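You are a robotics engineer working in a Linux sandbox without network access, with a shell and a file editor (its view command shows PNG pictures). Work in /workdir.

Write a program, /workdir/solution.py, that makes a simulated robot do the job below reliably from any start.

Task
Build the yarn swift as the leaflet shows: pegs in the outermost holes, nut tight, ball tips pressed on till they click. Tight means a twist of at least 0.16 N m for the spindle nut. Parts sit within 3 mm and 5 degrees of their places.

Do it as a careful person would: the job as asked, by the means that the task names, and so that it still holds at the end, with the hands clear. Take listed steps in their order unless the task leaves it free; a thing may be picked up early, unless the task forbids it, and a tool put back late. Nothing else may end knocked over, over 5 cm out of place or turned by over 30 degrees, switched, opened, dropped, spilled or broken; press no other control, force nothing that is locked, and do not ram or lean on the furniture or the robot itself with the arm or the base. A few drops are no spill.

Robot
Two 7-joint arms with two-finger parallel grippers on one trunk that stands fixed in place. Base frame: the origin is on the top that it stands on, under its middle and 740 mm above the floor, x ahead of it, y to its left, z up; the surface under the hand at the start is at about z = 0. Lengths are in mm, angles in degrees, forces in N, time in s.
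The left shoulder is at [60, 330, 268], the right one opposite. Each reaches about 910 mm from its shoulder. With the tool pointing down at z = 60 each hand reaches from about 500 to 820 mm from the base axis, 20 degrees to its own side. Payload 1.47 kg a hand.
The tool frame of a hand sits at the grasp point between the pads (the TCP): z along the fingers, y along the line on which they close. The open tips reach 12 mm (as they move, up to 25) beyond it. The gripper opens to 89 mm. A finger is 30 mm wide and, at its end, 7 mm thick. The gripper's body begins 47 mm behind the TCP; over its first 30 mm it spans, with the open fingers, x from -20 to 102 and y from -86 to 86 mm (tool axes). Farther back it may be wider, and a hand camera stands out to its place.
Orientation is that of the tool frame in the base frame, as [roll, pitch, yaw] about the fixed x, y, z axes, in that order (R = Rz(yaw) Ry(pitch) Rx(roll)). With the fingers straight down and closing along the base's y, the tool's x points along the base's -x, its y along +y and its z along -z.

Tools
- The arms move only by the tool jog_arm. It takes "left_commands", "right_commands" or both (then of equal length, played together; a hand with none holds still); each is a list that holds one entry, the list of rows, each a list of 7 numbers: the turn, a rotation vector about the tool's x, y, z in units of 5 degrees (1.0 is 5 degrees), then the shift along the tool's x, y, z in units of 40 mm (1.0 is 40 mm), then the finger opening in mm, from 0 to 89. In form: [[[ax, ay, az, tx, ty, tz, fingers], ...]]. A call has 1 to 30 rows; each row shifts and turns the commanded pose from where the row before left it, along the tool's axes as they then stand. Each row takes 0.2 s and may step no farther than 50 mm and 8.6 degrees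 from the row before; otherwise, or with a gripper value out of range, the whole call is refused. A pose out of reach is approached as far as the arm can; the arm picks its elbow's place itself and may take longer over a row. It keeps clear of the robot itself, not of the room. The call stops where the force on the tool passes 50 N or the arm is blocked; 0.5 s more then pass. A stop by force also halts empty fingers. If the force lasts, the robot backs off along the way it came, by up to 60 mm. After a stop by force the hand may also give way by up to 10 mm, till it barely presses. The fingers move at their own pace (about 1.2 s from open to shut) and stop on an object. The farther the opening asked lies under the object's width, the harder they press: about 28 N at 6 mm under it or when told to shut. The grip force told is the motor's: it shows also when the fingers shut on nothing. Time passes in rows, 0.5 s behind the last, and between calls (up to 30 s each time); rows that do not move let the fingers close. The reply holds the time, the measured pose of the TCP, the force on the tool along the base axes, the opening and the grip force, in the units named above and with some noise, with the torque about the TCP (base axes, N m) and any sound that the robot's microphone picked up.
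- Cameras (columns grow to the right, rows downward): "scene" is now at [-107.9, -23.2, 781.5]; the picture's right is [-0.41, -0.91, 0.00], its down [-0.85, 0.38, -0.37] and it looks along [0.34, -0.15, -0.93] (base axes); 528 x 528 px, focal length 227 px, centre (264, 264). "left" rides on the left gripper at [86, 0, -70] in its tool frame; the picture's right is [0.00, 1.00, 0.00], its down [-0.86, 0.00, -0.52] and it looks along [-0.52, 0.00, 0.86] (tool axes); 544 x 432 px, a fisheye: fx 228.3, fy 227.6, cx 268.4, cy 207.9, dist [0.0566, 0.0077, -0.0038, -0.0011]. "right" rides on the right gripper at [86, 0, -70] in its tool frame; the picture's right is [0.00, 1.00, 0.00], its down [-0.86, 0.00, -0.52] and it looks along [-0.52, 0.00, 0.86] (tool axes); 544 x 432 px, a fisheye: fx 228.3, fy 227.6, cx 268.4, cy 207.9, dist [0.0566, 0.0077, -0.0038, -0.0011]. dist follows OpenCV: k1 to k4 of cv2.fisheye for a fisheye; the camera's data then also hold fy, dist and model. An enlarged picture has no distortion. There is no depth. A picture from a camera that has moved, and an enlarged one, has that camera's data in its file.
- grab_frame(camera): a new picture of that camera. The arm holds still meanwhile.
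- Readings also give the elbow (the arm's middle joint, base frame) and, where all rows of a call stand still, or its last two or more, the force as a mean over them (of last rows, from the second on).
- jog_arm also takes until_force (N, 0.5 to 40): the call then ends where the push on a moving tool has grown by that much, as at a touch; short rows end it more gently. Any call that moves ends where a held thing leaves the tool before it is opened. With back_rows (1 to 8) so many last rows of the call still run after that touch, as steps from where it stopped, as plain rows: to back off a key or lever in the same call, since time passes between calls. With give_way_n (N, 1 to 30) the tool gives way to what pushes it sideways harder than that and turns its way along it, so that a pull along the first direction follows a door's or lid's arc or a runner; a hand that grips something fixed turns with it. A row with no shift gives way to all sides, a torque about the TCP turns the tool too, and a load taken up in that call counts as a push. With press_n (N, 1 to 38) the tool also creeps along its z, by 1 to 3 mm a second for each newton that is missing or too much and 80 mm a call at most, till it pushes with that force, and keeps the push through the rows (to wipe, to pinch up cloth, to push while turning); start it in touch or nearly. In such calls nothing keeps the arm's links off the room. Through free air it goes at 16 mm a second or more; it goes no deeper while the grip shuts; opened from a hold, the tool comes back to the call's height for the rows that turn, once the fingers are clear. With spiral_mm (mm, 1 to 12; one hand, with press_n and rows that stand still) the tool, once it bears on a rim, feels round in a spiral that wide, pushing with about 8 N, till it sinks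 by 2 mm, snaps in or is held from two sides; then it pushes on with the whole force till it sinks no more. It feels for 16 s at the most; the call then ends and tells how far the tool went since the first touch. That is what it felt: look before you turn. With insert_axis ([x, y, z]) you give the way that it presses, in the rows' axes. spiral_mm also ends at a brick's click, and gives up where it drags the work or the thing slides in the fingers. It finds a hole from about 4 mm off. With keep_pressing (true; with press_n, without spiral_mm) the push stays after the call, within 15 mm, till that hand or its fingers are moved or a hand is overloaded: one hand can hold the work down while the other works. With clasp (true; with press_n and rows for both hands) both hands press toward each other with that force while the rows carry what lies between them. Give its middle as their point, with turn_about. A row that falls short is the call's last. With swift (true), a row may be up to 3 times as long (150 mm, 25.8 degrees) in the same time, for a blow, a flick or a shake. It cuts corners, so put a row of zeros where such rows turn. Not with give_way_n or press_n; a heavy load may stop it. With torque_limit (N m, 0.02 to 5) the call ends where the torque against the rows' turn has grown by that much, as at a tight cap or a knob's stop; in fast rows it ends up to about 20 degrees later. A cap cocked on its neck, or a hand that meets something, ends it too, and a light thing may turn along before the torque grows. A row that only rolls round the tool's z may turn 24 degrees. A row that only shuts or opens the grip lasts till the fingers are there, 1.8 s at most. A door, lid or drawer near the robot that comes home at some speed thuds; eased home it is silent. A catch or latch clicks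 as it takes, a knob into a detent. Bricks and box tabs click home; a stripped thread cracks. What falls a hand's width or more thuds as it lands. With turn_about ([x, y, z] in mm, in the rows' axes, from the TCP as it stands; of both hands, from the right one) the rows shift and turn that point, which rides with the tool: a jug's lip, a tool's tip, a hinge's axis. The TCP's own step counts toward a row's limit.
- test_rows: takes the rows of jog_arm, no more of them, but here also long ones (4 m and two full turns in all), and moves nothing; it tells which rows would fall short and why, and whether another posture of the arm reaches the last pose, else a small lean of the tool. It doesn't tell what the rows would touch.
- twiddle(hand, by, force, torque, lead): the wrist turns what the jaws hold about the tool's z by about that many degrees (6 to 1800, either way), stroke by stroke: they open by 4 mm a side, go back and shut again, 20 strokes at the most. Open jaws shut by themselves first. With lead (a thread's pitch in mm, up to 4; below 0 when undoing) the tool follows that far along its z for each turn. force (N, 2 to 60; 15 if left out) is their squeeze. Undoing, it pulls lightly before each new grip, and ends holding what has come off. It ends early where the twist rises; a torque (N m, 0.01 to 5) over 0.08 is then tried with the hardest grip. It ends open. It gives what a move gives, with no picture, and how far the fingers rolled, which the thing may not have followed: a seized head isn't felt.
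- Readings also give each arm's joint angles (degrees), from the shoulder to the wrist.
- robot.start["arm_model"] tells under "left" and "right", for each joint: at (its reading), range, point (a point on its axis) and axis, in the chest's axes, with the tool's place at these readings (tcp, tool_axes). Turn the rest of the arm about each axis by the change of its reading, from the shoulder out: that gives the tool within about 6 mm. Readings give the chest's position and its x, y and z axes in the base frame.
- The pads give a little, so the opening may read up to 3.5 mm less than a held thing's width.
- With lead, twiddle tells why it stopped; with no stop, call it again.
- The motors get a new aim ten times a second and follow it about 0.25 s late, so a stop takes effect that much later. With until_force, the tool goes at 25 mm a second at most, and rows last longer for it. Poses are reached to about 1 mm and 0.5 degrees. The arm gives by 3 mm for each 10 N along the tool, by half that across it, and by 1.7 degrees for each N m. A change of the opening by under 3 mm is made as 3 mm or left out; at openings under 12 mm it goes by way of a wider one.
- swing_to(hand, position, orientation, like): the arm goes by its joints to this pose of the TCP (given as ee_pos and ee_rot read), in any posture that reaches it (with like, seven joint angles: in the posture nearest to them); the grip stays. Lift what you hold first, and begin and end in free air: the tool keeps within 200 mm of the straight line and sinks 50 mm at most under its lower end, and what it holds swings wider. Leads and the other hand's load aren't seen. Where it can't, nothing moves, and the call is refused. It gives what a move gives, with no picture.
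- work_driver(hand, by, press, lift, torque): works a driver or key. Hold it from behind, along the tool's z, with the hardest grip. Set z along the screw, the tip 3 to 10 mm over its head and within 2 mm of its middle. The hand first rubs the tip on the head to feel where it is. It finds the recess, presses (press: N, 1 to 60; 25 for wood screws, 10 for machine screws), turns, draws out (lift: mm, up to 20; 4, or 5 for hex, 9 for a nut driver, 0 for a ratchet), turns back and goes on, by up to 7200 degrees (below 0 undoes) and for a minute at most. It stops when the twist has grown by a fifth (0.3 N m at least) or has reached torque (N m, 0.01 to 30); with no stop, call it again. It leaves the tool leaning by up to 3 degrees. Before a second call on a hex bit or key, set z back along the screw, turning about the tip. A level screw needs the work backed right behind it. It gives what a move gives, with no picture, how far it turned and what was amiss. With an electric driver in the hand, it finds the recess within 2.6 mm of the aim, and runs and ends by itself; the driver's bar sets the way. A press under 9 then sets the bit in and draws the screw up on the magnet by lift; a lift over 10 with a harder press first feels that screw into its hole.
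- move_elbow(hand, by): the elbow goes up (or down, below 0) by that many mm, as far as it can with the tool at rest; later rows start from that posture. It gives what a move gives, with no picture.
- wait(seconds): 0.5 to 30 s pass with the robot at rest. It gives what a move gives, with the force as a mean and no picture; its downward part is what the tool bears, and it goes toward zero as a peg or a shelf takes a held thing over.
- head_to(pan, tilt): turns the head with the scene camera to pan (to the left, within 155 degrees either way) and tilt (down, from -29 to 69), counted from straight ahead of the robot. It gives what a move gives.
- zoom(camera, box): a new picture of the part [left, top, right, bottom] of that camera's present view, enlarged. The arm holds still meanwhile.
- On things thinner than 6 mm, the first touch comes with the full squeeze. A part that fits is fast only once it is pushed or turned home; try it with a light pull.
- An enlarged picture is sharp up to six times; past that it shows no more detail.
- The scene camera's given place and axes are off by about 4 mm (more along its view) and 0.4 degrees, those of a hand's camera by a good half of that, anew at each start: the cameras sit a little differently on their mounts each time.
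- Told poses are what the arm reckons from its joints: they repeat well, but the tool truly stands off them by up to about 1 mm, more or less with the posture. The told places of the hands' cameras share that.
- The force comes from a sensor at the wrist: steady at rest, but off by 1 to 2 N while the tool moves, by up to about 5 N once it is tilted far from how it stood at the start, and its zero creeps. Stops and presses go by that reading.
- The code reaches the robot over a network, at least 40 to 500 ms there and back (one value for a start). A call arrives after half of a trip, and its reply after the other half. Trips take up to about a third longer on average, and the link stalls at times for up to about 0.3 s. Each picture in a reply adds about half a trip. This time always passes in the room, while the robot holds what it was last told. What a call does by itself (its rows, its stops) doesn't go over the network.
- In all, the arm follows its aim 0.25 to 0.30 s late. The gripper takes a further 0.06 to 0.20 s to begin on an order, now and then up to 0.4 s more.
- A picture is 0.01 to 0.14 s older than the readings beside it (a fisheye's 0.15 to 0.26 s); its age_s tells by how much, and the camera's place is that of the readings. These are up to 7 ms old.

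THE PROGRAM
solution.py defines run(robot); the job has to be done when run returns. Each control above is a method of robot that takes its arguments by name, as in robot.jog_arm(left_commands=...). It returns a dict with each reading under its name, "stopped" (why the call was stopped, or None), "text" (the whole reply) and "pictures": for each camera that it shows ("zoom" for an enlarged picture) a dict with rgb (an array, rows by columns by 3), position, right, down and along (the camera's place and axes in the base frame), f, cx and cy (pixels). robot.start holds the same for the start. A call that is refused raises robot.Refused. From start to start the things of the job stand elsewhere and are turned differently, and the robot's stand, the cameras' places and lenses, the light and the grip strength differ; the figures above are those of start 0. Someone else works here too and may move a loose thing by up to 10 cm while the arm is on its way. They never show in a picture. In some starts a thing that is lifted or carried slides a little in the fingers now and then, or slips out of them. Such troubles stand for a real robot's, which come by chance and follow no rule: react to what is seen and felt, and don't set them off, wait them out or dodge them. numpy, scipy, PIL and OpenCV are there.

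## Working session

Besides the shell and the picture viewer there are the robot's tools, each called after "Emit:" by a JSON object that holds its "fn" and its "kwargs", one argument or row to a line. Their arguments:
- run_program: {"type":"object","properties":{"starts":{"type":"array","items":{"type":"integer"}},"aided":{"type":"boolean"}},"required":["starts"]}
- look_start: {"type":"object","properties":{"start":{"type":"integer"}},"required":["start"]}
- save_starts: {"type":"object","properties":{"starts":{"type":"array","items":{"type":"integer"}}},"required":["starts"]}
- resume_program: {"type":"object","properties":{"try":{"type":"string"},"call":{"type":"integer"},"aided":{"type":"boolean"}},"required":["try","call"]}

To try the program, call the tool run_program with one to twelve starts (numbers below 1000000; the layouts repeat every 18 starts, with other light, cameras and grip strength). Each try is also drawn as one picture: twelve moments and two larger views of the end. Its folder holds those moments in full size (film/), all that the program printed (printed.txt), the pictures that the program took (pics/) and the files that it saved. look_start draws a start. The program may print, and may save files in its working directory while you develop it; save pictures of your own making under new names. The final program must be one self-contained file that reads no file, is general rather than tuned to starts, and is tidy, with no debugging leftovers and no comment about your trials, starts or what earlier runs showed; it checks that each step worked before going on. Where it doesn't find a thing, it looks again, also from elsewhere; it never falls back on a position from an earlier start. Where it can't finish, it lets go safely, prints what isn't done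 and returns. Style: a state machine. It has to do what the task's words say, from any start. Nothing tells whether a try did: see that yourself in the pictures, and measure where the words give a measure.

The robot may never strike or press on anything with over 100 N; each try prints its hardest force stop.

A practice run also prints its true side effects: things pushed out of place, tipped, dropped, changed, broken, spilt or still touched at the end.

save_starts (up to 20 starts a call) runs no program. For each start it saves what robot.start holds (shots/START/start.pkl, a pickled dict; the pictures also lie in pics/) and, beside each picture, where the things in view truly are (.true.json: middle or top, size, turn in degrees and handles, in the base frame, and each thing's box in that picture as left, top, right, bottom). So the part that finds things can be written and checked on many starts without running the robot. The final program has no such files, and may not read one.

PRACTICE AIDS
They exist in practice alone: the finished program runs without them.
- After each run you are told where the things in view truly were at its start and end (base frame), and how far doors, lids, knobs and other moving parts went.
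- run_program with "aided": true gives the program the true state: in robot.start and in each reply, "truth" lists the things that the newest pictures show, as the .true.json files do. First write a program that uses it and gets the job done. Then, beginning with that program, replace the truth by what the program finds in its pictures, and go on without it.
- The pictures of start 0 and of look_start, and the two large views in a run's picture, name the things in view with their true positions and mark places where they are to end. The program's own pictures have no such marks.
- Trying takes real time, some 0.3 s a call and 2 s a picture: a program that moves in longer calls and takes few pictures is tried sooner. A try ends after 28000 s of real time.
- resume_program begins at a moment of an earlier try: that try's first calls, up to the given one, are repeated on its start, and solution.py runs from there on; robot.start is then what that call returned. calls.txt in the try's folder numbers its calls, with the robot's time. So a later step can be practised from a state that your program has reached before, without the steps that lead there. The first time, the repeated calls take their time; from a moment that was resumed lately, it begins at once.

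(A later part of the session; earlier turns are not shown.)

```bash
cd /workdir && cat src/60_job.py | head -420
```

```text
# ---------------------------------------------------------------- the job

TABLE_LENGTH = 1400.
SURVEY_BOX, SURVEY_LEVEL = [130, 0, 410, 245], 430.
# Sets of places to look down from: x, and the distances from the table's right edge.
VIEWS = ((310, (260, 710, 1160)), (250, (200, 530, 870, 1200)), (380, (330, 620, 910, 1200)))
ARM_END = [Block(-60, 20, 33.6, -18, 0), Bore(0, 0, 5.05)]
PEG_END = [Drum(80, 7, PEG_SHOULDER, 7, 'top'), *STUD]
NUT_PITCH, NUT_TWIST = 1.25, .23
# Where to try a part that catches on an edge: along the fingers and across them.
SIDESTEPS = ((0, 0), (1.3, 0), (-1.3, 0), (0, 1.3), (0, -1.3), (2.4, 0), (-2.4, 0))
# How far a part is moved to and fro each time that it catches on the spindle.
WRIGGLES = (1.3, 2, 1.3, 2, 2.6, 2.6)
# For each step: how many troubles, and how many choices of a move, are borne.
TROUBLES, CHOICES = 12, 18


def sidestep(pose, count):
    along, across = SIDESTEPS[count % len(SIDESTEPS)]
    return shifted(pose, along * np.cross(UP, pose[:3, 1]) + across * pose[:3, 1])


class Job:
    """The state machine. Each state is a method that returns the next one."""

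    def __init__(self, robot):
        readings = {key: value for key, value in robot.start.items() if key != 'pictures'}
        self.hands = [Hand(robot, name, readings) for name in ('left', 'right')]
        self.room = Room(self.hands, table_sides([Picture(robot.start['pictures']['scene'])]))
        self.built, self.parked = [], set()
        self.worker = self.site = self.part = self.move = self.target = None
        self.hand, self.free_level, self.way_up = self.hands[0], 0., UP
        self.aside = self.offered = self.home = False
        self.surveys = self.troubles = self.choices = self.catches = 0

    @property
    def step(self):
        return STEPS[len(self.built)]

    @property
    def place(self):
        """Where the present step's part belongs."""
        return self.site if self.step.on is None else self.built[self.step.on].pose @ self.step.place

    @property
    def next_plan(self):
        """The state that plans anew; the base's site is open till the base stands on it."""
        return self.plan_site if not self.built else self.measure_swift if self.troubles else self.choose

    # -- moving

    def park(self, hand):
        if hand.name in self.parked:
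            return
        foot = hand.chain.shoulder * [1, 1, 0]
        for azimuth in np.sign(foot[1]) * np.array([60, 30, 0]):
            pose = downward(foot + flat(azimuth) * 250 + UP * 560, azimuth)
            if self.room.clearance(hand, hand.chain.inverse(pose)[0], self.room.walls(), gripper_balls(89))[0] > 25:
                break
        self.room.travel(hand, pose)
        self.parked.add(hand.name)

    def park_others(self, hand):
        for other in self.hands:
            if other is not hand:
                self.park(other)

    def send(self, hand, pose):
        """Brings a hand to a pose in free air, with the other one out of the way."""
        self.park_others(hand)
        self.parked.discard(hand.name)
        self.hand, self.free_level, self.way_up = hand, 0., UP
        self.room.travel(hand, pose)
        self.free_level = pose[2, 3]

    def aim_at(self, target):
        self.move = self.move._replace(put=target @ inv(self.target) @ self.move.put)
        self.target = target

    def seat_pose(self):
        """The tool's pose with the held part in its place."""
        return self.move.put @ inv(self.move.hold) @ inv(self.hand.load_pose)

    def close_on_part(self):
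        self.hand.set_fingers(0)
        if abs(self.hand.width + 1.5 - self.move.width) > 3.5:
            raise Trouble(f'the fingers did not close on the {self.part.name}')

    def let_go(self):
        """Opens the fingers and rises to where the camera sees the part."""
        hand, part = self.hand, self.part
        if hand.load:
            level = upright(place_of(self.target), yaw_of(hand.pose @ hand.load_pose))
            part.pose = self.target if tilt_of(self.target) > 45 else level
        hand.set_fingers(self.move.width + 12)
        hand.load = None
        level = self.free_level if self.aside else max(self.target[2, 3] + part.kind.top, SPINDLE_TOP) + 50
        hand.move(raised(hand.aim, level - hand.pose[2, 3]), 15)

    def come_down(self):
        """Feels the way down to just over the pose at which the part is taken."""
        self.hand.move(self.move.hover)
        self.hand.move(raised(self.move.pick, LIFT), 5, until_force=8)

    def rise(self):
        """Takes the hand back up to the free air, the way it came down."""
        hand = self.hand
        for way, most in ((UP, LIFT), (self.way_up / self.way_up[2], None)):
            hand.glide(shifted(hand.aim, way * np.clip(self.free_level - hand.pose[2, 3], 0, most)), 6)

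    def touch_down(self, goal, step=1., force=3.):
        """Lowers the hand to a little under a goal. Tells whether it touched on the way."""
        hand = self.hand
        stopped = hand.glide(raised(hand.aim, goal[2, 3] - 4 - hand.pose[2, 3]), step, until_force=force)
        self.feel_load()
        return bool(stopped)

    def feel_load(self):
        if self.hand.load and not self.hand.holding:
            raise Trouble(f'the {self.part.name} has left the fingers')

    def slide_down(self, goal, slack, wriggles):
        """Lowers the held part along the spindle, wriggling it where it catches. Tells whether it came near goal."""
        hand = self.hand
        for reach in (0, *wriggles):
            if reach:
                low = raised(hand.aim, -2.5)
                hand.jog([*shifted(low, reach * flat(np.repeat(np.arange(8) * 135., 2))), low])
            if hand.pose[2, 3] < goal[2, 3] + 12 or not self.touch_down(raised(goal, 9), 2.5, 6):
                self.touch_down(goal, 1.2, 4)
            if hand.pose[2, 3] < goal[2, 3] + slack:
                return True
        return False

    def enter(self, height):
        """Leads the held part over the spindle's end, which it meets at a height over its seat."""
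        rim, self.offered = raised(self.seat_pose(), height), True
        for count in range(len(SIDESTEPS)):
            self.hand.home_in(raised(sidestep(rim, count), 4))
            if self.slide_down(raised(rim, -6), 2, WRIGGLES[:2]):
                return
            self.hand.move(raised(self.hand.aim, 10))
        raise Trouble(f'the {self.part.name} did not go over the spindle')

    def start_push(self, seat, rim, free):
        """Leads the hand from over the rim to the height at which the fit gets tight, and takes up the cross's play."""
        self.hand.home_in(raised(seat, rim + 3))
        self.hand.move(raised(self.hand.aim, free - rim - 3), 1)
        return Push(self.hand, place_of(self.built[LOWER_ARM].pose), seat, free)

    # -- measuring

    def look_down(self, x, y):
        """A wide picture of the table from high over a place."""
        self.send(min(self.hands, key=lambda h: abs(h.chain.shoulder[1] - y)), downward((x, y, SURVEY_LEVEL), 0))
        if self.worker is None:
            self.hand.check_camera()
        return self.hand.zoom(SURVEY_BOX)

    def measure(self, part):
        """Measures a part that lies under the hand. One that went missing may have fallen over."""
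        kind, strayed = part.kind, bool(part.misses) and part.name in RESTS
        middle = carry(part.pose, UP * (50 if part.name == 'base' else kind.top / 2))
        radius = 70 if kind.length else max(kind.width, kind.top * .8) / 2 + 20
        picture = self.hand.look(middle, radius * (1.4 if strayed else 1))
        if strayed:
            found = fit_rest(picture, part)
            if found.support > SEEN:
                part.pose = found.pose
            elif part.fallen:
                raise Trouble(f'the {part.name} is not where it was seen')
        if not part.fallen:
            self.measure_upright(part, picture)

    def measure_upright(self, part, picture):
        """Measures a part that rests as it should. A bar may turn out to be its twin."""
        kind, name = part.kind, part.name

        def fitted(as_name):
            return fit([picture], KINDS[as_name].solids, part.pose,
                       (8, 8, 3, 0, 0, 3) if kind.length else (8, 8, 0, 0, 0, 0), (15, 15, 0))

        if kind.length:
            notched, plain = TWINS[kind.patch]
            sign = SPINDLE if notched == 'base' else [Notch(kind.width / 2 + 1.8, kind.width, kind.top)]
            name = notched if shows(picture, sign, fitted(notched).pose) > FAINT else plain
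        found = fitted(name)
        centre = SPINDLE if name == 'base' else KINDS[name].solids[-1:]
        if found.support < SEEN or kind.length and shows(picture, centre, found.pose) < SEEN:
            raise Trouble(f'the {part.name} is not where it was seen')
        if name != part.name:
            twin, = self.room.named(name)
            if twin.fitted:
                raise Trouble(f'the {part.name} is not recognised')
            twin.name, part.name = part.name, name
        shift = place_of(found.pose - part.pose) * [1, 1, 0]
        if name == 'peg':
            rack, = self.room.named('rack')
            rack.pose = shifted(rack.pose, shift)
            self.room.fill_rack()
        else:
            part.pose = frame(place_of(part.pose) + shift, found.pose[:3, :3])

    def measure_load(self, carried):
        """Measures where the fingers have taken their part or, once it was carried, how far it has slid in them."""
        hand = self.hand
        part, pose = hand.load, hand.pose @ hand.load_pose
        kind, long = part.kind, part.kind.length > 0 or part.name == 'peg'
        reach = 45 if kind.length else max(kind.width, kind.top * .7) / 2 + 22
        pictures = [hand.look(carry(pose, UP * kind.top * .6), reach)]
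        if kind.length:
            pictures.append(hand.look(carry(pose, (kind.length / 4 + 40, 0, kind.top)), 60))
        if carried:
            pads = frame(carry(inv(hand.load_pose), UP * 15))
            found = fit(pictures, kind.solids, pose, (0, .4, 3, 0, 2 * long, 0), (0, 0, 9), pads)
        else:
            found = fit(pictures, kind.solids, pose, (3, .4, 0, 0, 0, 0), (5, 0, 0))
        if kind.length:
            found = fit(pictures[:1], kind.solids[-1:], found.pose, (2, 1, 0, 0, 0, 0), (2, 0, 0))
        if found.support < SEEN:
            raise Trouble(f'the {part.name} is not in the fingers as it was taken')
        hand.load_pose = inv(hand.pose) @ found.pose

    def locate(self, what, solids, pose, height):
        """Measures how far something that lies under the hand is from the pose it should have."""
        pictures = [self.hand.look(place_of(pose) + UP * height, 26)]
        found = fit(pictures, solids, pose, (5, 5, 0, 0, 0, 2 * (solids is ARM_END)), (13, 13, 0))
        if solids is ARM_END and found.support > SEEN:
            found = fit(pictures, solids[1:], found.pose, (5, 5, 0, 0, 0, 0), (3, 3, 0))
        if found.support < SEEN:
            raise Trouble(f'the {what} is not where it was')
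        return place_of(found.pose - pose)

    def measure_spindle(self):
        self.shift_swift(self.locate('spindle', SPINDLE, self.built[0].pose, SPINDLE_TOP - 4))

    def measure_seat(self):
        """Measures the spindle, hole or stud that the present part goes onto."""
        if self.step.name not in PUSH_FITS:
            self.measure_spindle()
            return self.aim_at(self.place)
        place, hub = self.place, place_of(self.built[LOWER_ARM].pose)
        shift = (self.locate('hole', ARM_END, place, 0) if self.step.name == 'peg' else
                 self.locate('stud', PEG_END, self.built[self.step.on].pose, PEG_TOP - 5))
        self.turn_cross(wrap(heading_of(place_of(place) + shift - hub) - heading_of(place_of(place) - hub)))
        return self.aim_at(shifted(place, shift))

    def shift_swift(self, by):
        for part in self.built:
            part.pose = shifted(part.pose, by)

    def turn_cross(self, by):
        """Turns the arms with all that they carry or, while there are none, the feet."""
        hub = place_of(self.built[0].pose)
        for part in self.built[LOWER_ARM:] or self.built:
            part.pose = upright(hub, by) @ frame(-hub) @ part.pose

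    # -- states

    def survey(self):
        """Looks down on the whole table."""
        right, (x, ys) = self.room.table_sides[0], VIEWS[self.surveys % len(VIEWS)]
        self.surveys += 1
        pictures = [self.look_down(x, right + y) for y in ys]
        right = min(right, table_sides(pictures)[0])
        self.room.table_sides = right, right + TABLE_LENGTH
        self.room.take_stock(pictures)
        for peg in self.room.named('peg'):
            if peg.pose is None:
                peg.misses.clear()
        self.room.fill_rack()
        if self.room.missing():
            raise Trouble(f'the {self.room.missing()[0].name} was not found')
        if self.worker is None:
            leaflet, = self.room.named('leaflet')
            near, far = sorted(self.room.named('base', 'foot'), key=lambda p: norm(place_of(p.pose - leaflet.pose)))
            near.name, far.name = 'base', 'foot'
        return self.next_plan

    def search(self):
        """Looks down on the place where the hand was when a part went missing."""
        right, left = self.room.table_sides
        self.room.take_stock([self.look_down(310, np.clip(self.hand.pose[1, 3], right + 200, left - 200))])
        return self.survey if self.room.missing() else self.next_plan

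    def plan_site(self):
        """Picks the hand that builds, and a place for the base that leaves room for every step."""
        base, = self.room.named('base')
        first = [*base.misses, base.pose][0]
        self.worker = min(self.hands, key=lambda h: norm(h.chain.shoulder - place_of(first)))
        self.park_others(self.worker)
        most = 0
        for site in islice(rank_sites(self.room, self.worker, first), 8):
            steps = rehearse(self.room, self.worker, site)
            if steps > most:
                self.site, most = site, steps
            if most == len(STEPS):
                break
        if not most:
            raise Trouble('there is no room to build the swift')
        return self.choose

    def choose(self):
        """Picks a part for the next step and the way to take it. If need be it is first righted or set down nearer."""
        if len(self.built) == len(STEPS):
            return self.finish
        self.choices += 1
        if self.choices > CHOICES:
            return self.give_up
        room, step, target, self.part = self.room, self.step, self.place, None
        self.offered = self.home = False
        spare = [part for part in room.named(step.name) if not part.fitted]
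        spare = [part for part in spare if not part.fallen] or spare
        self.park_others(self.worker)
        for room.leeway, slant in ((0., False), (12., False), (12., True)):
            move = best_of(room, moves_toward(room, self.worker, spare, target))
            self.aside = not move or needs_righting(move.part)
            if not move:
                self.park(self.worker)
                move = best_relay(room, self.worker, spare, target, slant)
            if move:
                break
        if not move and self.troubles:
            move = best_drag(room, [part for part in spare if part not in room.racked()])
        if not move:
            self.part = spare[self.troubles % len(spare)]
            raise Trouble(f'the {step.name} cannot be brought to its place from where it seems to lie')
        self.part, self.move, self.target = move.part, move, move.put @ inv(move.hold) if self.aside else target
        return self.approach

    def approach(self):
        """Measures the part from above. If it is another or lies otherwise than thought, the plan is made anew."""
        hand, part = self.move.hand, self.part
        self.send(hand, self.move.hover)
        self.way_up = place_of(hand.aim - raised(self.move.pick, LIFT))
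        hand.set_fingers(self.move.width + FINGER_PLAY)
        name, before = part.name, part.pose
        self.measure(part)
        turned = abs(tilt_of(part.pose) - tilt_of(before)) > 1 or norm(turn_between(before, part.pose)) > 8
        if turned or part.name != name:
            return self.next_plan
        self.move = self.move._replace(pick=part.pose @ inv(before) @ self.move.pick)
        return self.drag if self.move.drags else self.pick

    def drag(self):
        """Slides a part into the open, with the shut fingertips on its top."""
        hand, move = self.hand, self.move
        hand.set_fingers(0)
        self.come_down()
        if not self.touch_down(raised(move.pick, -3)):
            raise Trouble(f'the fingertips did not meet the {self.part.name}')
        hand.move(raised(hand.aim, -2), 1)
        hand.move(shifted(hand.aim, place_of(move.put - move.pick)), 4, until_force=15)
        self.rise()
        hand.set_fingers(move.width + FINGER_PLAY)
        self.part.pose = self.target
        return self.next_plan

    def pick(self):
        hand, part, pick = self.hand, self.part, self.move.pick
        self.come_down()
        hand.home_in(raised(pick, 4), .6)
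        hand.move(raised(hand.aim, pick[2, 3] - hand.pose[2, 3]), 2)
        if hand.thrust > 12:
            raise Trouble(f'the fingers bear on something beside the {part.name}')
        self.close_on_part()
        miss = place_of(inv(hand.pose) @ pick) * [1, 0, 1]
        hand.take(part, frame(miss) @ inv(self.move.hold))
        if not (self.aside or part.fallen or part.name == 'base'):
            self.measure_load(carried=False)
        hand.move(raised(hand.aim, LIFT), 3)
        hand.move(self.move.hover, 6)
        return self.bring

    def bring(self):
        part = self.part
        if not self.aside:
            self.aim_at(self.place)
        self.send(self.hand, raised(self.move.put, rise_over(part.name, self.target)))
        self.feel_load()
        if self.aside or part.name == 'base':
            return self.set_down
        self.measure_load(carried=True)
        if not part.kind.length:
            self.measure_seat()
        return self.push_in if part.name in PUSH_FITS else self.thread_on

    def set_down(self):
        seat = self.seat_pose()
        self.hand.move(raised(seat, 24))
        self.touch_down(raised(seat, 10), 4, 5)
        self.touch_down(seat)
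        self.let_go()
        return self.next_plan if self.aside else self.calibrate

    def thread_on(self):
        notch = self.part.kind.top / 2 if self.part.name in ('foot', 'upper arm') else 0
        self.enter(SPINDLE_TOP - notch - self.target[2, 3])
        return self.start_nut if self.part.name == 'nut' else self.slide_home

    def slide_home(self):
        self.home = self.slide_down(self.seat_pose(), 2.5 if self.part.kind.length else 5, WRIGGLES)
        if not self.home:
            raise Trouble(f'the {self.part.name} did not go down to its place')
        return self.check

    def start_nut(self):
        self.touch_down(raised(self.hand.aim, -6), .6, 3)
        self.hand.load, self.part.pose = None, self.target
        return self.screw_down

    def screw_down(self):
        hand = self.hand
        for _ in range(6):
            stopped = hand.call('twiddle', hand=hand.name, by=1800, force=15, torque=.07, lead=NUT_PITCH)['stopped']
            hand.aim, hand.opening = hand.pose, hand.width
            if stopped and hand.pose[2, 3] < self.move.put[2, 3] + 3:
                return self.tighten
```

```bash
cd /workdir && cat src/60_job.py | sed -n 420,650p
```

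```text
                return self.tighten
        raise Trouble('the nut does not run down')

    def tighten(self):
        """Turns the nut by small steps till the wrist feels the twist. Bearing down keeps the base from turning."""
        hand = self.hand
        hand.move(downward(place_of(self.move.put), yaw_of(hand.pose)), 2)
        self.close_on_part()
        hand.move(raised(hand.aim, -2.7), 1)
        rest = hand.reading('ft_torque')[2]
        for _ in range(20):
            hand.jog([hand.aim @ upright((0, 0, 0), turn) for turn in (1.5, 3)])
            if hand.reading('ft_torque')[2] - rest > NUT_TWIST:
                hand.move(raised(hand.aim, 2.7), 1.5)
                self.home = True
                return self.check
        raise Trouble('the nut does not get tight')

    def push_in(self):
        """Pushes a peg into its hole or a ball onto its stud, till it stays there without the fingers."""
        hand, seat = self.hand, self.seat_pose()
        meets, tight, stays, enough, forces, firm = PUSH_FITS[self.part.name]
        self.offered, hand.clicked = True, False
        push = self.start_push(sidestep(seat, self.catches), meets, tight)
        for force in forces:
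            push.press(force, enough)
            if push.height > stays:
                push.rock(1.2)
        push.press(forces[-1] if push.height > stays else firm, enough)
        push.ease_off()
        self.home = hand.clicked
        if self.home:
            return self.check
        with suppress(Trouble):
            self.measure_load(carried=True)
        if hand.pose[2, 3] - self.seat_pose()[2, 3] > stays:
            self.catches += 1
            raise Trouble(f'the {self.part.name} has caught on an edge')
        return self.press_home

    def press_home(self):
        """Presses a peg or a ball the rest of its way with the shut fingertips."""
        hand, part = self.hand, self.part
        self.let_go()
        hand.set_fingers(0)
        turns, leans = lattice((0, 30, -30), (6, 0, -6)).T
        tips = downward(place_of(part.pose) + UP * part.kind.top, yaw_of(hand.pose) + turns, leans)
        seats = tips @ frame(-UP * SHUT_TIP)
        stops = stops_for(self.room, part.name, seats, part.pose)
        scores = ease(self.room, hand, stops, self.room.obstacles(hand, without=self.built + [part]), 0)[0]
        push = self.start_push(seats[np.argmax(scores - abs(turns) / 9 - abs(leans))], 10, 6)
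        for force in (18, 26, 34):
            push.press(force, -6)
            seated = part.name == 'peg' and push.force >= force and push.height < 2.5
            if hand.clicked or seated or push.force < force:
                break
            push.rock(1.5)
        push.ease_off()
        hand.move(raised(hand.aim, 30), 10)
        self.home = hand.clicked or seated
        if not self.home:
            raise Trouble(f'the {part.name} does not go home')
        return self.check

    def calibrate(self):
        """Measures the base from several sides, which also corrects the place of the hand's camera."""
        hand, base = self.hand, self.part
        hand.set_fingers(70)
        azimuth = heading_of(place_of(base.pose) - hand.chain.shoulder)
        tip, pictures = place_of(base.pose) + UP * SPINDLE_TOP, []
        for turn, back, height in ((-110, 0, 55), (0, 0, 55), (110, 0, 55), (70, 70, 45)):
            self.send(hand, downward(tip + UP * height - flat(azimuth + turn) * back, azimuth + turn))
            pictures.append(hand.look(tip - UP * 50, 50))
        hand.mount, pose = fit_mount(pictures, base.kind.solids, base.pose)
        base.pose = upright(place_of(pose) * [1, 1, 0], yaw_of(pose))
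        return self.tick_off

    def check(self):
        """Looks whether the part sits in its place, if need be from a second side."""
        hand, part = self.hand, self.part
        kind, loose = part.kind, not self.home
        self.let_go()
        if len(self.built) < NUT:
            with suppress(Trouble):
                self.measure_seat()
            part.pose = frame(place_of(self.target), part.pose[:3, :3])
        solids, height = (PEG_END, PEG_TOP - 5) if part.name == 'peg' else (kind.solids, kind.top)
        for turn in (0, -math.copysign(35, hand.joints[6])):
            if turn:
                hand.move(hand.aim @ upright((0, 0, 0), turn))
            picture = hand.look(place_of(part.pose) + UP * height, 60 if kind.length else 40)
            found = fit([picture], solids, raised(part.pose, 5 * loose),
                        (3, 3, 5 * loose, 0, 0, 3 * bool(kind.length)), (10, 10, 0))
            if found.support > (SEEN if part.name in PUSH_FITS else FAINT):
                break
        else:
            self.offered = False
            raise Trouble(f'the {part.name} is not in its place')
        if loose:
            return self.press_home if part.name in PUSH_FITS else self.retake
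        if part.name == 'nut':
            self.shift_swift(place_of(found.pose - part.pose))
        part.pose = found.pose if part.name in ('peg', 'nut') else frame(place_of(part.pose), found.pose[:3, :3])
        return self.tick_off

    def retake(self):
        """Measures how high a part sits that is loose on the spindle, and takes it again unless it is home."""
        hand, part, kind = self.hand, self.part, self.part.kind
        found = fit([hand.look(place_of(part.pose) + UP * (kind.top + 8), 50)], kind.solids, raised(part.pose, 10),
                    (.5, .5, 8, 0, 0, 3 * bool(kind.length)), (1, 1, 16))
        if found.support < FAINT:
            raise Trouble(f'the {part.name} is not seen on the spindle')
        over = max(found.pose[2, 3] - part.pose[2, 3], 0)
        self.home = over < 4 and part.name != 'nut'
        if self.home:
            return self.check
        self.send(hand, raised(self.move.put, rise_over(part.name, self.target)))
        hand.move(raised(self.move.put, over), 4, until_force=8)
        if part.name == 'nut':
            return self.screw_down
        self.close_on_part()
        hand.take(part, inv(self.move.hold))
        return self.slide_home

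    def tick_off(self):
        self.part.fitted, self.offered = True, False
        self.troubles = self.choices = self.catches = 0
        self.built.append(self.part)
        return self.measure_swift if self.part.name == 'nut' else self.choose

    def measure_swift(self):
        """Measures where the swift stands and how its uppermost bar is turned."""
        hand, bar_ = self.worker, [part for part in self.built if part.kind.length][-1]
        if not hand.load:
            hand.set_fingers(70)
        hub = place_of(bar_.pose)
        azimuth = heading_of(hub - hand.chain.shoulder)
        heading = azimuth + wrap(yaw_of(bar_.pose) - azimuth, 180)
        self.send(hand, downward((*hub[:2], 240 if hand.load else 200), heading))
        if len(self.built) <= NUT:
            self.measure_spindle()
        picture, solids = hand.look(hub + flat(heading) * 70, 200), bar_.kind.solids[:-1]
        found = fit([picture], solids, best_turn(picture, solids, bar_.pose, 44), (1, 1, 0, 0, 0, 2), (0, 0, 0))
        self.turn_cross(wrap(yaw_of(found.pose) - yaw_of(bar_.pose)))
        return self.bring if hand.load else self.square_cross if len(self.built) > NUT else self.choose

    def square_cross(self):
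        """If the cross has turned away from the plan, leads it back with the fingers astride one of its arms."""
        hand, upper = self.worker, self.built[UPPER_ARM]
        hub, turn = place_of(upper.pose), wrap(yaw_of(self.site) - yaw_of(upper.pose), 90)
        if abs(turn) < 3:
            return self.choose
        opening = upper.kind.width + FINGER_PLAY
        starts = upright(hub, yaw_of(upper.pose) + np.array(QUARTERS)) @ downward((100, 0, 4 + tip_reach(opening)), 180)
        ends = upright(hub, turn) @ frame(-hub) @ starts
        obstacles = self.room.obstacles(hand, without=self.built[:NUT])
        best = ease(self.room, hand, [starts, ends, raised(starts, HOVER)], obstacles, opening)[0].argmax()
        self.send(hand, raised(starts[best], HOVER))
        hand.set_fingers(opening)
        hand.move(starts[best], 6, until_force=5)
        hand.set_fingers(upper.kind.width + 2)
        hand.move(ends[best], 2)
        hand.set_fingers(opening)
        self.rise()
        self.turn_cross(turn)
        return self.choose

    def recover(self):
        """Gets the hand into free air. It tries again with what it still holds, or looks for the part."""
        hand, part = self.hand, self.part
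        if not hand.holding and hand.opening < 20:
            hand.load = None
            hand.set_fingers(max(hand.width, self.move.width) + FINGER_PLAY if part else 60)
        self.rise()
        if hand.holding:
            self.offered = False
            if self.troubles % (6 if part.name == 'peg' else 2) == 0 and not self.aside:
                self.move, self.aside = self.move._replace(put=self.move.pick), True
                self.target = self.move.put @ inv(self.move.hold)
            return self.measure_swift if part.name in PUSH_FITS and not self.aside else self.bring
        hand.load = None
        if self.offered:
            part.pose = self.move.put @ inv(self.move.hold)
            return self.check
        self.part = None
        if part and not part.fitted:
            if part in self.room.racked():
                self.room.named('rack')[0].lose()
            part.lose()
        if self.worker and self.room.missing():
            return self.search
        return self.measure_swift if self.built else self.survey

    def give_up(self):
        """Sets down what the hand holds, and tells what is left."""
        hand = self.hand
        print('Not done:', ', '.join(step.name for step in STEPS[len(self.built):]) or 'clearing the hands')
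        with suppress(Trouble):
            self.rise()
            if hand.holding:
                self.send(hand, self.move.hover)
                self.touch_down(self.move.pick, 3, 5)
        with suppress(Trouble):
            hand.load = None
            hand.set_fingers(hand.width + FINGER_PLAY)
            self.rise()
            self.park(hand)

    def finish(self):
        for hand in self.hands:
            self.park(hand)
        print('The yarn swift is built.')

    def run(self, state):
        while state:
            try:
                state = state()
            except Trouble as trouble:
                print(trouble)
                self.troubles += 1
                state = self.recover if self.troubles < TROUBLES else self.give_up


def run(robot):
    job = Job(robot)
    job.run(job.survey)
```

```bash
cd /workdir && cat src/20_vision.py
```

```text
# ---------------------------------------------------------------- pictures

# Colours as log(R/G), log(G/B) and log(G) against the table's: (middle, spread).
COLOURS = {
    'table': ((0, 0, -.1), (.09, .09, .7)),
    'white': ((.17, .2, .7), (.08, .09, .3)),
    'paper': ((.2, .27, .45), (.08, .1, .35)),
    'pine': ((.32, .48, .5), (.09, .14, .3)),
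    'walnut': ((.42, .32, -.3), (.12, .11, .45)),
    'oak': ((.4, .52, -.15), (.1, .13, .4)),
    'cherry': ((.68, .52, -.4), (.13, .18, .5)),
    'red': ((1.08, .24, -.7), (.22, .14, .6)),
    'brass': ((.45, 1.15, -.1), (.17, .35, .6)),
}
TO_TONES = np.array([[1, 0, 0], [-1, 1, 1], [0, -1, 0]], np.float32)


def sample(image, pixels):
    """The image at pixel places of any shape; NaN outside of it."""
    spots = pixels.reshape(-1, pixels.shape[-2], 2).astype(np.float32)
    found = cv2.remap(image, spots, None, cv2.INTER_LINEAR, borderValue=(np.nan,) * 4)
    return found.reshape(pixels.shape[:-1] + image.shape[2:])


class Picture:
    """A pinhole picture, its camera's told pose and the correction of that pose."""

    def __init__(self, data, mount=np.eye(4), gripper=None):
        self.gripper = gripper
        axes = np.stack([data['right'], data['down'], data['along']], 1)
        self.told = frame(data['position'], Rot.from_matrix(axes).as_matrix())
        self.pose = self.told @ mount
        self.focal, self.centre = data['f'], np.array([data['cx'], data['cy']]) - .5
        self.rgb = np.asarray(data['rgb'], np.float32)

    def project(self, points):
        local = (points - place_of(self.pose)) @ self.pose[:3, :3]
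        return self.focal * local[..., :2] / np.maximum(local[..., 2:], 1e-3) + self.centre

    def scale(self, point):
        """Pixels per mm at a point."""
        return self.focal / ((point - place_of(self.pose)) @ self.pose[:3, 2])

    def hides(self, points):
        """Which points lie behind the fingers or the body of the camera's own gripper."""
        if self.gripper is None:
            return np.zeros(len(points), bool)
        tool, opening, reach = self.gripper
        points, eye = carry(inv(tool), points), carry(inv(tool), place_of(self.pose))
        x, y, z = np.moveaxis(eye + (points - eye)[:, None] * np.linspace(.3, 1, 60)[:, None], -1, 0)
        out = abs(y) - opening / 2
        finger = (abs(x) < 16) & (z < reach + 1) & (out > -.5) & (out < np.interp(z, (-30, -5, reach), (45, 14, 9)))
        return np.any(finger | (x < 21) & (z < -45), 1)

    def tones(self, blur):
        return np.log(cv2.GaussianBlur(self.rgb, (0, 0), blur) + 6) @ TO_TONES

    def table_tone(self):
        """The tone of the blue table top, which serves as the white balance."""
        tones = self.tones(2)[::4, ::4].reshape(-1, 3)
        warmth = tones[:, 0] + tones[:, 1]
        return np.median(tones[warmth < np.percentile(warmth, 8) + .13], 0)

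    def slopes(self, blur):
        """Structure tensor (xx, xy, yy) of the colour, with light and shade counting less."""
        image = np.log(cv2.GaussianBlur(self.rgb, (0, 0), blur) + 20) @ TO_TONES
        image *= np.float32([1, 1, .4]) * blur
        dy, dx = np.gradient(image, axis=(0, 1))
        return np.stack([(dx * dx).sum(2), (dx * dy).sum(2), (dy * dy).sum(2)], 2)


def likeness(tones, *colours):
    """How much each tone looks like one of the colours, from 0 to 1."""
    miss = np.min([np.sum(((tones - COLOURS[c][0]) / COLOURS[c][1]) ** 2, -1) for c in colours], 0)
    return np.nan_to_num(1 / (1 + (miss / 5) ** 3)).astype(np.float32)


# ---------------------------------------------------------------- finding things from afar

# Seen from above at a height: a rectangle, or a disc (no width), of some colours on the table.
# A sighting's score is told as a share of the least that counts as clear.
Patch = namedtuple('Patch', 'colours height length width least')
PATCHES = {
    'foot': Patch(('walnut',), 18, 300, 40, .66),
    'arm': Patch(('pine',), 15, 440, 34, .6),
    'rack': Patch(('oak', 'cherry'), 20, 232, 50, .5),
    'leaflet': Patch(('paper',), 0, 420, 10, .6),
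    'spacer': Patch(('cherry',), 20, 40, 0, .6),
    'washer': Patch(('white',), 6, 32, 0, .75),
    'nut': Patch(('brass',), 8, 26, 0, .55),
    'ball': Patch(('red',), 12, 26, 0, .4),
    'peg': Patch(('cherry',), 9, 108, 14, .6),
    'tipped base': Patch(('walnut',), 30, 300, 24, .66),
}
CELL, DIM = 2.5, .7
Sighting = namedtuple('Sighting', 'score pose')


def patch_points(kind):
    """Sample points inside a thing's patch and around it."""
    length, width = PATCHES[kind].length, PATCHES[kind].width
    if not width:
        rim = flat(np.arange(0, 360, 22.5))[:, :2]
        return (np.vstack([rim * length * .27, rim * length * .38]),
                np.vstack([rim * (length * .62 + 4), rim * (length * .62 + 8)]))
    along = np.linspace(4 - length / 2, length / 2 - 4, 16)
    ends = [(s * (length / 2 + gap), 0) for s in (1, -1) for gap in (6, 9, 12, 16)]
    if kind == 'leaflet':
        return np.array([(x, 5) for x in along]), np.array([(x, -9) for x in along] + ends)
    inside = [(x, s * (width / 2 - 5)) for x in along for s in (1, -1)]
    return np.array(inside), np.array([(x, s * (width / 2 + 9)) for x in along for s in (1, -1)] + ends)


def sight(picture, kind):
    """The likely places of a kind of thing in a picture from high up."""
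    colours, height, length, width, least = PATCHES[kind]
    eye = place_of(picture.pose)
    corner = np.array([-300., eye[1] - 700])
    cells = np.stack(np.meshgrid(np.arange(450), np.arange(560), indexing='ij'), -1)
    ground = np.dstack([corner + CELL * cells, np.full(cells.shape[:2], height)])
    tones = sample(picture.tones(.8), picture.project(ground)) - picture.table_tone()
    own = likeness(tones, *colours)
    around = likeness(tones, 'table', *(('cherry',) if kind == 'rack' else ()))
    inside, outside = patch_points(kind)

    def rate(spots, yaws):
        turns = upright((0, 0, 0), yaws)[:, :2, :2] / CELL
        means = [np.nan_to_num(sample(image, (spots[:, None] + points @ turns.transpose(0, 2, 1))[..., ::-1])).mean(1)
                 for image, points in ((own, inside), (around, outside))]
        return means[0] * means[1]

    step, span = 2 if width else 1, int(((width or length) * 1.2 + 24) / CELL)
    likely = (cv2.blur(own, (5, 5)) > .25) & (cv2.blur(around, (span, span)) > .1)
    seeds = np.argwhere(likely[::step, ::step])[:30000] * step
    if not len(seeds):
        return []
    yaws = [0] if not width else np.arange(-140, -39, 3) if kind == 'leaflet' else np.arange(0, 180, 3)
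    scores = np.array([rate(seeds, np.full(len(seeds), yaw)) for yaw in yaws])
    best, found = scores.max(0), []
    fine = lattice(*[np.linspace(-3, 3, 13)] * 2, np.linspace(-3, 3, 13) if width else [0])
    while len(found) < 30 and best.max() > .15:
        i = best.argmax()
        trials = fine + [*seeds[i], yaws[scores[:, i].argmax()]]
        rates = rate(trials[:, :2], trials[:, 2])
        x, y, yaw = trials[rates >= rates.max() * .97].mean(0)
        pose = upright([*(corner + CELL * np.array([x, y])), 0], yaw)
        found.append(Sighting(float(rates.max()) / least, pose))
        local = abs((seeds - [x, y]) * CELL @ pose[:2, :2])
        best[(local[:, 0] < length * .7) & (local[:, 1] < (width or length) * .7)] = 0
    return [s for s in found if s.score > DIM]


def table_sides(pictures):
    """The y of the table's right and left edge, as far as the pictures show it."""
    ys = np.arange(-1300., 1300, 10)
    ground = np.stack(np.meshgrid(np.arange(0., 700, 10), ys, [0.]), -1)[:, :, 0]
    blue = np.max([likeness(sample(p.tones(.8), p.project(ground)) - p.table_tone(), 'table') for p in pictures], 0)
    rows = ys[np.sum(blue > .6, 1) >= 8]
    if not len(rows):
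        raise Trouble('the table is not in view')
    return rows.min(), rows.max()


# ---------------------------------------------------------------- measuring from near by

def outline(solids, pose, eye):
    """Points on the edges that an eye sees of a body, and their directions, in its own frame."""
    eye = carry(inv(pose), eye)
    points, tangents = (np.vstack(v) for v in zip(*(e for s in solids for e in s.edges(eye))))
    rays = points[:, None] + unit(eye - points)[:, None] * np.geomspace(1.2, 110, 22)[:, None]
    seen = ~np.any([s.holds(rays).any(1) for s in solids], 0)
    return points[seen], tangents[seen]


def edge_strength(slopes, pixels, normals):
    xx, xy, yy = np.moveaxis(sample(slopes, pixels), -1, 0)
    u, v = normals[..., 0], normals[..., 1]
    across = np.maximum(xx * u * u + 2 * xy * u * v + yy * v * v, 0)
    return np.sqrt(across) - np.sqrt(np.maximum(xx + yy - across, 0))


class Trace:
    """A body's outline in one picture, and the picture's edges next to it."""
    MARGIN = 6

    def __init__(self, picture, solids, pose):
        self.picture = picture
        points, tangents = outline(solids, pose, place_of(picture.pose))
        pixels = picture.project(carry(pose, points))
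        inside = np.all((pixels > self.MARGIN) & (pixels < len(picture.rgb) - self.MARGIN), 1)
        inside &= ~picture.hides(carry(pose, points))
        self.points, self.pixels = points[inside], pixels[inside]
        ahead = picture.project(carry(pose, self.points + .1 * tangents[inside])) - self.pixels
        self.normals = unit(ahead[:, ::-1] * [1, -1])
        self.scale = picture.scale(carry(pose, self.points))

    def snap(self, slopes, span):
        """Takes for each point the strongest edge within span mm across the outline."""
        offsets = np.linspace(-span, span, 33)
        steps = self.normals[:, None] * (self.scale[:, None] * offsets)[..., None]
        strength = np.nan_to_num(edge_strength(slopes, self.pixels[:, None] + steps, self.normals[:, None]))
        peaks = np.zeros_like(strength)
        middle = strength[:, 1:-1]
        peaks[:, 1:-1] = middle * ((middle >= strength[:, 2:]) & (middle >= strength[:, :-2]))
        rows, best = np.arange(len(peaks)), (peaks * (1 - .6 * (offsets / span) ** 2)).argmax(1)
        self.edges = self.pixels + steps[rows, best]
        self.weights = np.clip(peaks[rows, best] / .02 - .2, 0, 1)

    def misses(self, pose):
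        pixels = self.picture.project(carry(pose, self.points))
        return np.sum((pixels - self.edges) * self.normals, 1) / self.scale


Fit = namedtuple('Fit', 'pose support traces')
SEEN, FAINT = .45, .3


def fit(pictures, solids, guess, spread, search, about=np.eye(4)):
    """Lays a body's outline on the edges in the pictures.

    spread tells how far the pose may be off, as shift and turn of a frame about that rides on the body.
    The shifts up to search (by axis) are tried out first. support is the share of the outline found.
    """
    spread, six = np.array(spread, float), np.zeros(6)
    free = spread > 0
    traces = [Trace(p, solids, guess) for p in pictures]
    if min(len(t.points) for t in traces) < 12:
        return Fit(guess, 0., traces)
    step = max(.5, max(search) / 20)
    grid = lattice(*[np.arange(-(s // step), s // step + 1) * step for s in search])
    score = 0
    for t in traces:
        few = slice(None, None, 1 + len(t.points) // 250)
        pixels = t.picture.project(carry(guess, t.points[few] + grid[:, None] @ about[:3, :3].T))
        blur = max(1.2, .8 * step * np.median(t.scale))
        strength = np.nan_to_num(edge_strength(t.picture.slopes(blur), pixels, t.normals[few]))
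        score = score + (strength / (abs(strength) + .04)).mean(1)
    six[:3] = grid[np.argmax(score)]
    slopes = [p.slopes(1.5) for p in pictures]

    def pose_at(values):
        six[free] = values
        return guess @ about @ nudge(six) @ inv(about)

    def residuals(values):
        pose = pose_at(values)
        return np.concatenate([t.weights * t.misses(pose) for t in traces] + [.25 * values / spread[free]])

    pose = guess @ about @ nudge(six) @ inv(about)
    for span in (2.5, 1.6, 1., .7):
        traces = [Trace(p, solids, pose) for p in pictures]
        if min(len(t.points) for t in traces) < 12:
            return Fit(guess, 0., traces)
        for t, s in zip(traces, slopes):
            t.snap(s, span)
        pose = pose_at(least_squares(residuals, six[free], loss='cauchy', f_scale=span / 4, max_nfev=12).x)
    support = min(np.mean(t.weights * (abs(t.misses(pose)) < .5)) for t in traces)
    return Fit(pose, float(support), traces)


def shows(picture, solids, pose):
    """The share of a body's outline that the picture shows at a pose."""
    trace = Trace(picture, solids, pose)
    if len(trace.points) < 12:
        return 0.
    trace.snap(picture.slopes(1.5), 1.5)
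    return float(np.mean(trace.weights * (abs(trace.misses(pose)) < 1.2)))


def best_turn(picture, solids, pose, span):
    """The pose, turned about its z by up to span, at which a body's outline lies best on the picture's edges."""
    slopes, poses = picture.slopes(3), pose @ upright((0, 0, 0), np.arange(-span, span + .1, .75))

    def score(trial):
        trace = Trace(picture, solids, trial)
        if len(trace.points) < 12:
            return -1
        strength = np.nan_to_num(edge_strength(slopes, trace.pixels[None], trace.normals))
        return np.mean(strength / (abs(strength) + .04))

    return max(poses, key=score)


def fit_rest(picture, part):
    """The fit of that way to rest on the table which explains most of a part's edges."""
    ground, fits = part.ground, []
    for tilt in RESTS[part.name]:
        rest, turned = resting(part.name, tilt), bool(tilt % 180)
        spread = (8, 8, 0, 0, 0, 8 * bool(turned or part.kind.length))
        for yaw in range(0, 360, 360 if not turned else 90 if part.name in ('base', 'peg') else 15):
            guess = ground @ upright((0, 0, 0), yaw) @ rest
            fits.append(fit([picture], part.kind.solids, guess, spread, (15, 15, 0), inv(rest)))
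    return max(fits, key=lambda f: len(f.traces[0].points) * (f.support - .5) + 4 * f.pose[2, 2] - 99 * (not f.support))


def fit_mount(pictures, solids, guess):
    """Corrects a camera's place on its hand from pictures of one body: the correction and the body's pose."""
    spread = np.array([2.5] * 3 + [.25] * 3 + [30, 30, .3, 5])
    values = np.zeros(10)

    def pose_at(v):
        for picture in pictures:
            picture.pose = picture.told @ nudge(v[:6])
        return guess @ upright(v[6:9], v[9])

    def residuals(v):
        pose = pose_at(v)
        return np.concatenate([t.weights * t.misses(pose) for t in traces] + [.5 * v / spread])

    for search in (10, 2):
        pose = pose_at(values)
        fits = [fit([p], solids, pose, (5, 5, 1.5, 0, 0, 2), (search, search, 0)) for p in pictures]
        traces = [f.traces[0] for f in fits if f.support > .35]
        if len(traces) < 3:
            raise Trouble('the spindle is not seen well enough to check the camera')
        values = least_squares(residuals, values, loss='soft_l1', f_scale=.25, max_nfev=30).x
    return nudge(values[:6]), pose_at(values)
```

```bash
cd /workdir && cat src/30_arms.py
```

```text
# ---------------------------------------------------------------- the arms

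class Chain:
    """One arm's joints, built from the model that the robot gives."""

    def __init__(self, model, chest):
        self.at = np.array(model['at'])
        self.limits = np.array(model['range'])
        self.points = np.array(model['point']) + chest
        self.axes = unit(np.array(model['axis']))
        self.tcp = np.array(model['tcp']) + chest
        self.tool = Rot.from_matrix(np.array(model['tool_axes']).T).as_matrix()
        self.shoulder = self.points[0]
        points, axes, tool = (v[0] for v in self.forward(np.zeros((1, 7))))
        self.signs = np.sign([axes[0, 2], axes[4, 2], axes[6, 2]])
        self.upper, self.fore = points[3] - points[1], points[4] - points[3]
        self.wrist = place_of(tool) - points[4]

    def forward(self, q):
        """Joint points, joint axes and tool poses for rows of joint angles."""
        turn, shift = np.tile(np.eye(3), (len(q), 1, 1)), np.zeros((len(q), 3))
        points, axes = [], []
        for j in range(7):
            points.append(turn @ self.points[j] + shift)
            axes.append(turn @ self.axes[j])
            step = Rot.from_rotvec(np.outer(q[:, j] - self.at[j], self.axes[j]), degrees=True)
            turn = turn @ step.as_matrix()
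            shift = points[-1] - turn @ self.points[j]
        return np.stack(points, 1), np.stack(axes, 1), frame(turn @ self.tcp + shift, turn @ self.tool)

    def inverse(self, poses):
        """Joint angles with the elbow upright for tool poses, and which of them are in reach."""
        poses = np.reshape(poses, (-1, 4, 4))
        z = poses[:, :3, 2]
        upper, fore = norm(self.upper), norm(self.fore)
        hub = place_of(poses) - self.wrist[2] * z - self.shoulder
        out = unit(hub * [1, 1, 0])
        side = unit(out - z * dot(out, z)[:, None])
        for _ in range(8):
            wrist = hub + self.wrist[0] * side
            ahead, span = np.sign(dot(wrist, out)), np.maximum(norm(wrist), 1.)
            azimuth = heading_of(wrist * ahead[:, None])
            rise = np.arctan2(norm(wrist[:, :2]) * ahead, wrist[:, 2])
            a, b = (np.arccos(np.clip((m * m + span ** 2 - n * n) / (2 * m * span), -1, 1))
                    for m, n in ((upper, fore), (fore, upper)))
            pitch = rise + b - math.atan2(self.fore[0], self.fore[2])
            axis = flat(azimuth) * np.sin(pitch)[:, None] + UP * np.cos(pitch)[:, None]
            normal = flat(azimuth + 90)
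            hinge = np.cross(axis, z)
            hinge = unit(hinge * np.sign(dot(hinge, normal))[:, None] + 1e-3 * normal)
            before, side = side, unit(np.cross(z, hinge))

        def angle(start, end, about):
            return np.degrees(np.arctan2(dot(np.cross(start, end), about), dot(start, end)))

        shoulder = np.degrees(rise - a - math.atan2(self.upper[0], self.upper[2]))
        q = np.stack([azimuth * self.signs[0], shoulder, 0 * azimuth, np.degrees(pitch) - shoulder,
                      angle(normal, hinge, axis) * self.signs[1], angle(axis, z, hinge),
                      angle(side, poses[:, :3, 0], z) * self.signs[2]], 1)
        ok = (span < upper + fore - 12) & (span > 90) & (norm(side - before) < .01)
        ok &= np.all((q > self.limits[:, 0] + 4) & (q < self.limits[:, 1] - 4), 1)
        return q, ok


SHUT_TIP = 24.3


def tip_reach(opening):
    """How far the fingertips stand beyond the TCP."""
    return float(np.interp(opening, (22, 32, 45, 60, 75, 89), (25, 24.7, 23.5, 20.9, 17, 12)))


class Fingers(namedtuple('Fingers', 'opening')):
    """The edges of the fingertips that a hand's camera sees, in the tool's frame."""
    LINES = np.array([((-13, .5, 0), (13, .5, 0)), ((-15, .25, -3), (-15, .25, -30)),
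                      ((15, 2.5, -1.2), (15, 6.5, -1.2)), ((15, 7.2, -1), (15, 7.2, -9))])

    def edges(self, eye):
        lines = self.LINES + (0, self.opening / 2, tip_reach(self.opening))
        return [stretch(a, b, norm(b - a) / 12.5) for side in (1, -1) for a, b in lines * (1, side, 1)]

    def holds(self, p):
        return np.zeros(p.shape[:-1], bool)


class Hand:
    """An arm with its gripper and camera. aim is the pose that the motors were last given."""

    def __init__(self, robot, name, readings):
        self.robot, self.name, self.readings = robot, name, readings
        self.chain = Chain(robot.start['arm_model'][name], np.array(robot.start['chest position']))
        lens = robot.start['pictures'][name]
        self.eye = inv(self.pose) @ Picture(lens).told
        self.lens = np.array([[lens['f'], 0, lens['cx']], [0, lens['fy'], lens['cy']], [0, 0, 1]])
        self.distortion, self.picture_size = np.array(lens['dist'], float), lens['rgb'].shape[1::-1]
        self.mount = np.eye(4)
        self.aim, self.opening, self.trail = self.pose, min(self.width, 89.), []
        self.load, self.load_pose, self.load_width, self.clicked = None, None, 0., False

    def reading(self, what):
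        return np.array(self.readings[f'{self.name}_{what}'], float)

    @property
    def pose(self):
        return frame(self.reading('ee_pos'), Rot.from_euler('xyz', self.reading('ee_rot'), degrees=True).as_matrix())

    @property
    def joints(self):
        return self.reading('joint angles')

    @property
    def width(self):
        return float(self.reading('width'))

    @property
    def thrust(self):
        """How hard the hand presses down."""
        return float(self.reading('contact_force')[2])

    @property
    def holding(self):
        return self.load is not None and abs(self.width - self.load_width) < 5 and self.reading('finger_force') > 10

    def take(self, part, load_pose):
        self.load, self.load_pose, self.load_width = part, load_pose, self.width

    def call(self, control, **arguments):
        try:
            reply = getattr(self.robot, control)(**arguments)
        except self.robot.Refused as refusal:
            raise Trouble(f'{control} was refused: {refusal}') from refusal
        self.readings.update({key: value for key, value in reply.items() if key != 'pictures'})
        heard = reply['text'].partition('heard:')[2]
        self.clicked |= 'snap' in heard or 'click' in heard
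        return reply

    def jog(self, poses, **options):
        """One row to each of the poses. Tells why the call stopped early, if it did."""
        rows = [[*(turn_between(a, b) / 5), *(place_of(inv(a) @ b) / 40), self.opening]
                for a, b in zip([self.aim, *poses], poses)]
        stopped = self.call('jog_arm', **{f'{self.name}_commands': [np.array(rows).tolist()]}, **options)['stopped']
        if 'press_n' in options:
            self.aim = self.pose
        elif stopped:
            way = unit(place_of(poses[-1]) - place_of(self.aim))
            self.aim = shifted(self.aim, way * dot(way, place_of(self.pose) - place_of(self.aim)))
        else:
            self.aim = poses[-1]
        if norm(place_of(self.aim) - place_of(self.pose)) > 8 + .6 * norm(self.reading('contact_force')):
            self.aim = self.pose
            return stopped or 'fell short'
        return stopped

    def glide(self, goal, step=30., **options):
        """Moves in a straight line, by step mm a row. Tells why it stopped early, if it did."""
        count = math.ceil(max(norm(place_of(goal) - place_of(self.aim)) / step,
                              norm(turn_between(self.aim, goal)) / min(step / 2, 7), 1e-3))
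        poses = [between(self.aim, goal, (k + 1) / count) for k in range(count)]
        for first in range(0, count, 30):
            stopped = self.jog(poses[first:first + 30], **options)
            if stopped:
                return stopped
        return None

    def move(self, goal, step=30., **options):
        stopped = self.glide(goal, step, **options)
        if stopped:
            raise Trouble(f'the {self.name} hand was stopped: {stopped}')

    def home_in(self, goal, tolerance=.35):
        """Comes down on a pose, again and again with the miss taken out, as the joints have play."""
        aim = goal
        for _ in range(3):
            self.move(raised(aim, 8))
            self.jog([raised(aim, 4), aim])
            miss = place_of(goal) - place_of(self.pose)
            if norm(miss[:2]) < tolerance:
                break
            aim = shifted(aim, .7 * miss)

    def swing(self, goal, joints):
        """Goes by the joints to a pose. Where the robot won't swing, the tool is led along the same way."""
        angles = Rot.from_matrix(goal[:3, :3]).as_euler('xyz', degrees=True)
        try:
            stopped = self.call('swing_to', hand=self.name, position=place_of(goal).tolist(),
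                                orientation=angles.tolist(), like=joints.tolist())['stopped']
        except Trouble:
            way = np.linspace(self.joints, joints, 2 + int(abs(joints - self.joints).max() / 10))
            for pose in [*self.chain.forward(way)[2][1:-1], goal]:
                self.move(pose)
            return
        self.aim = self.pose if stopped else goal
        if stopped:
            raise Trouble(f'the {self.name} arm was stopped: {stopped}')

    def set_fingers(self, opening):
        self.opening = float(np.clip(opening, 0, 89))
        for _ in range(3):
            before = self.width
            self.jog([self.aim] * 2)
            if abs(self.width - self.opening) < 2 or abs(self.width - before) < .5 or self.reading('finger_force') > 15:
                break

    def look(self, point, radius):
        """An enlarged picture of what lies within radius of a point."""
        local = carry(inv(self.pose @ self.eye), point)
        middle = cv2.fisheye.distortPoints(local[None, None, :2] / max(local[2], 1.), self.lens, self.distortion)[0, 0]
        half = int(np.clip(self.lens[0, 0] * radius / norm(local), 36, 140))
        corner = np.clip(middle - half, 0, np.array(self.picture_size) - 2 * half).astype(int)
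        return self.zoom([*corner.tolist(), *(corner + 2 * half).tolist()])

    def zoom(self, box):
        data = self.call('zoom', camera=self.name, box=box)['pictures']['zoom']
        return Picture(data, self.mount, (self.pose, self.width, tip_reach(self.width)))

    def check_camera(self):
        """Corrects the camera's place on the hand by where it sees the open fingertips."""
        picture = self.look(carry(self.pose, UP * 8), self.width / 2 + 22)
        picture.gripper = None
        found = fit([picture], [Fingers(self.width)], self.pose, (5, 5, 5, 0, 0, 0), (6, 6, 10),
                    frame(axes=self.eye[:3, :3]))
        if found.support > SEEN:
            self.mount = inv(picture.told) @ self.pose @ inv(found.pose) @ picture.pose


def tipping(hub, point, angle):
    """How the cross moves when it tips on its spindle, down on the side of a point."""
    out = unit((point - hub) * [1, 1, 0])
    return frame(hub + 10 * out) @ nudge([0, 0, 0, *(np.cross(UP, out) * angle)]) @ frame(-hub - 10 * out)


class Push:
    """A push at the end of an arm. The cross tips on its spindle under it, so the hand follows that arc.

    seat is the tool's pose with the part home and the cross level; height tells how far the part is from home.
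    """
    PLAY, SLACK, GIVE = 4.3, .7, .11

    def __init__(self, hand, hub, seat, height):
        self.hand, self.hub, self.seat = hand, hub, seat
        self.rest, self.lead = hand.thrust, UP * height
        self.follow([self.tipped(shifted(seat, self.lead), angle) for angle in np.linspace(0, self.PLAY, 10)])

    def tipped(self, pose, angle):
        return tipping(self.hub, place_of(self.seat), angle) @ pose

    def follow(self, poses):
        stopped = self.hand.jog(poses)
        if stopped:
            raise Trouble(f'the push was stopped: {stopped}')
        self.force = self.hand.thrust - self.rest
        self.angle = self.PLAY + self.SLACK + self.GIVE * self.force
        *self.drift, self.height = place_of(self.tipped(self.hand.pose, -self.angle)) - place_of(self.seat)

    def press(self, force, lowest):
        """Goes deeper till the part clicks, the force is reached or the height is down to lowest."""
        while not self.hand.clicked and self.force < force and self.height > lowest:
            by = np.clip(.6 * (force - self.force), 1, 2.5)
            self.lead = self.lead - [*(.4 * np.array(self.drift)), by]
            self.follow([self.tipped(shifted(self.seat, self.lead + UP * left), self.angle) for left in (by / 2, 0)])

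    def rock(self, radius):
        """Circles about the line of the push, to free a part that has tilted or caught on an edge."""
        leads = [*(self.lead + radius * flat(np.arange(0, 361, 45))), self.lead]
        self.follow([self.tipped(shifted(self.seat, lead), self.angle) for lead in leads])

    def ease_off(self):
        """Takes the force off and lets the cross come back level."""
        slack, shares = UP * self.height, np.linspace(1, 0, 12)
        leads = slack + np.outer(np.maximum(2 * shares - 1, 0), self.lead - slack)
        self.hand.jog([self.tipped(shifted(self.seat, lead), self.angle * s) for lead, s in zip(leads, shares)])
```

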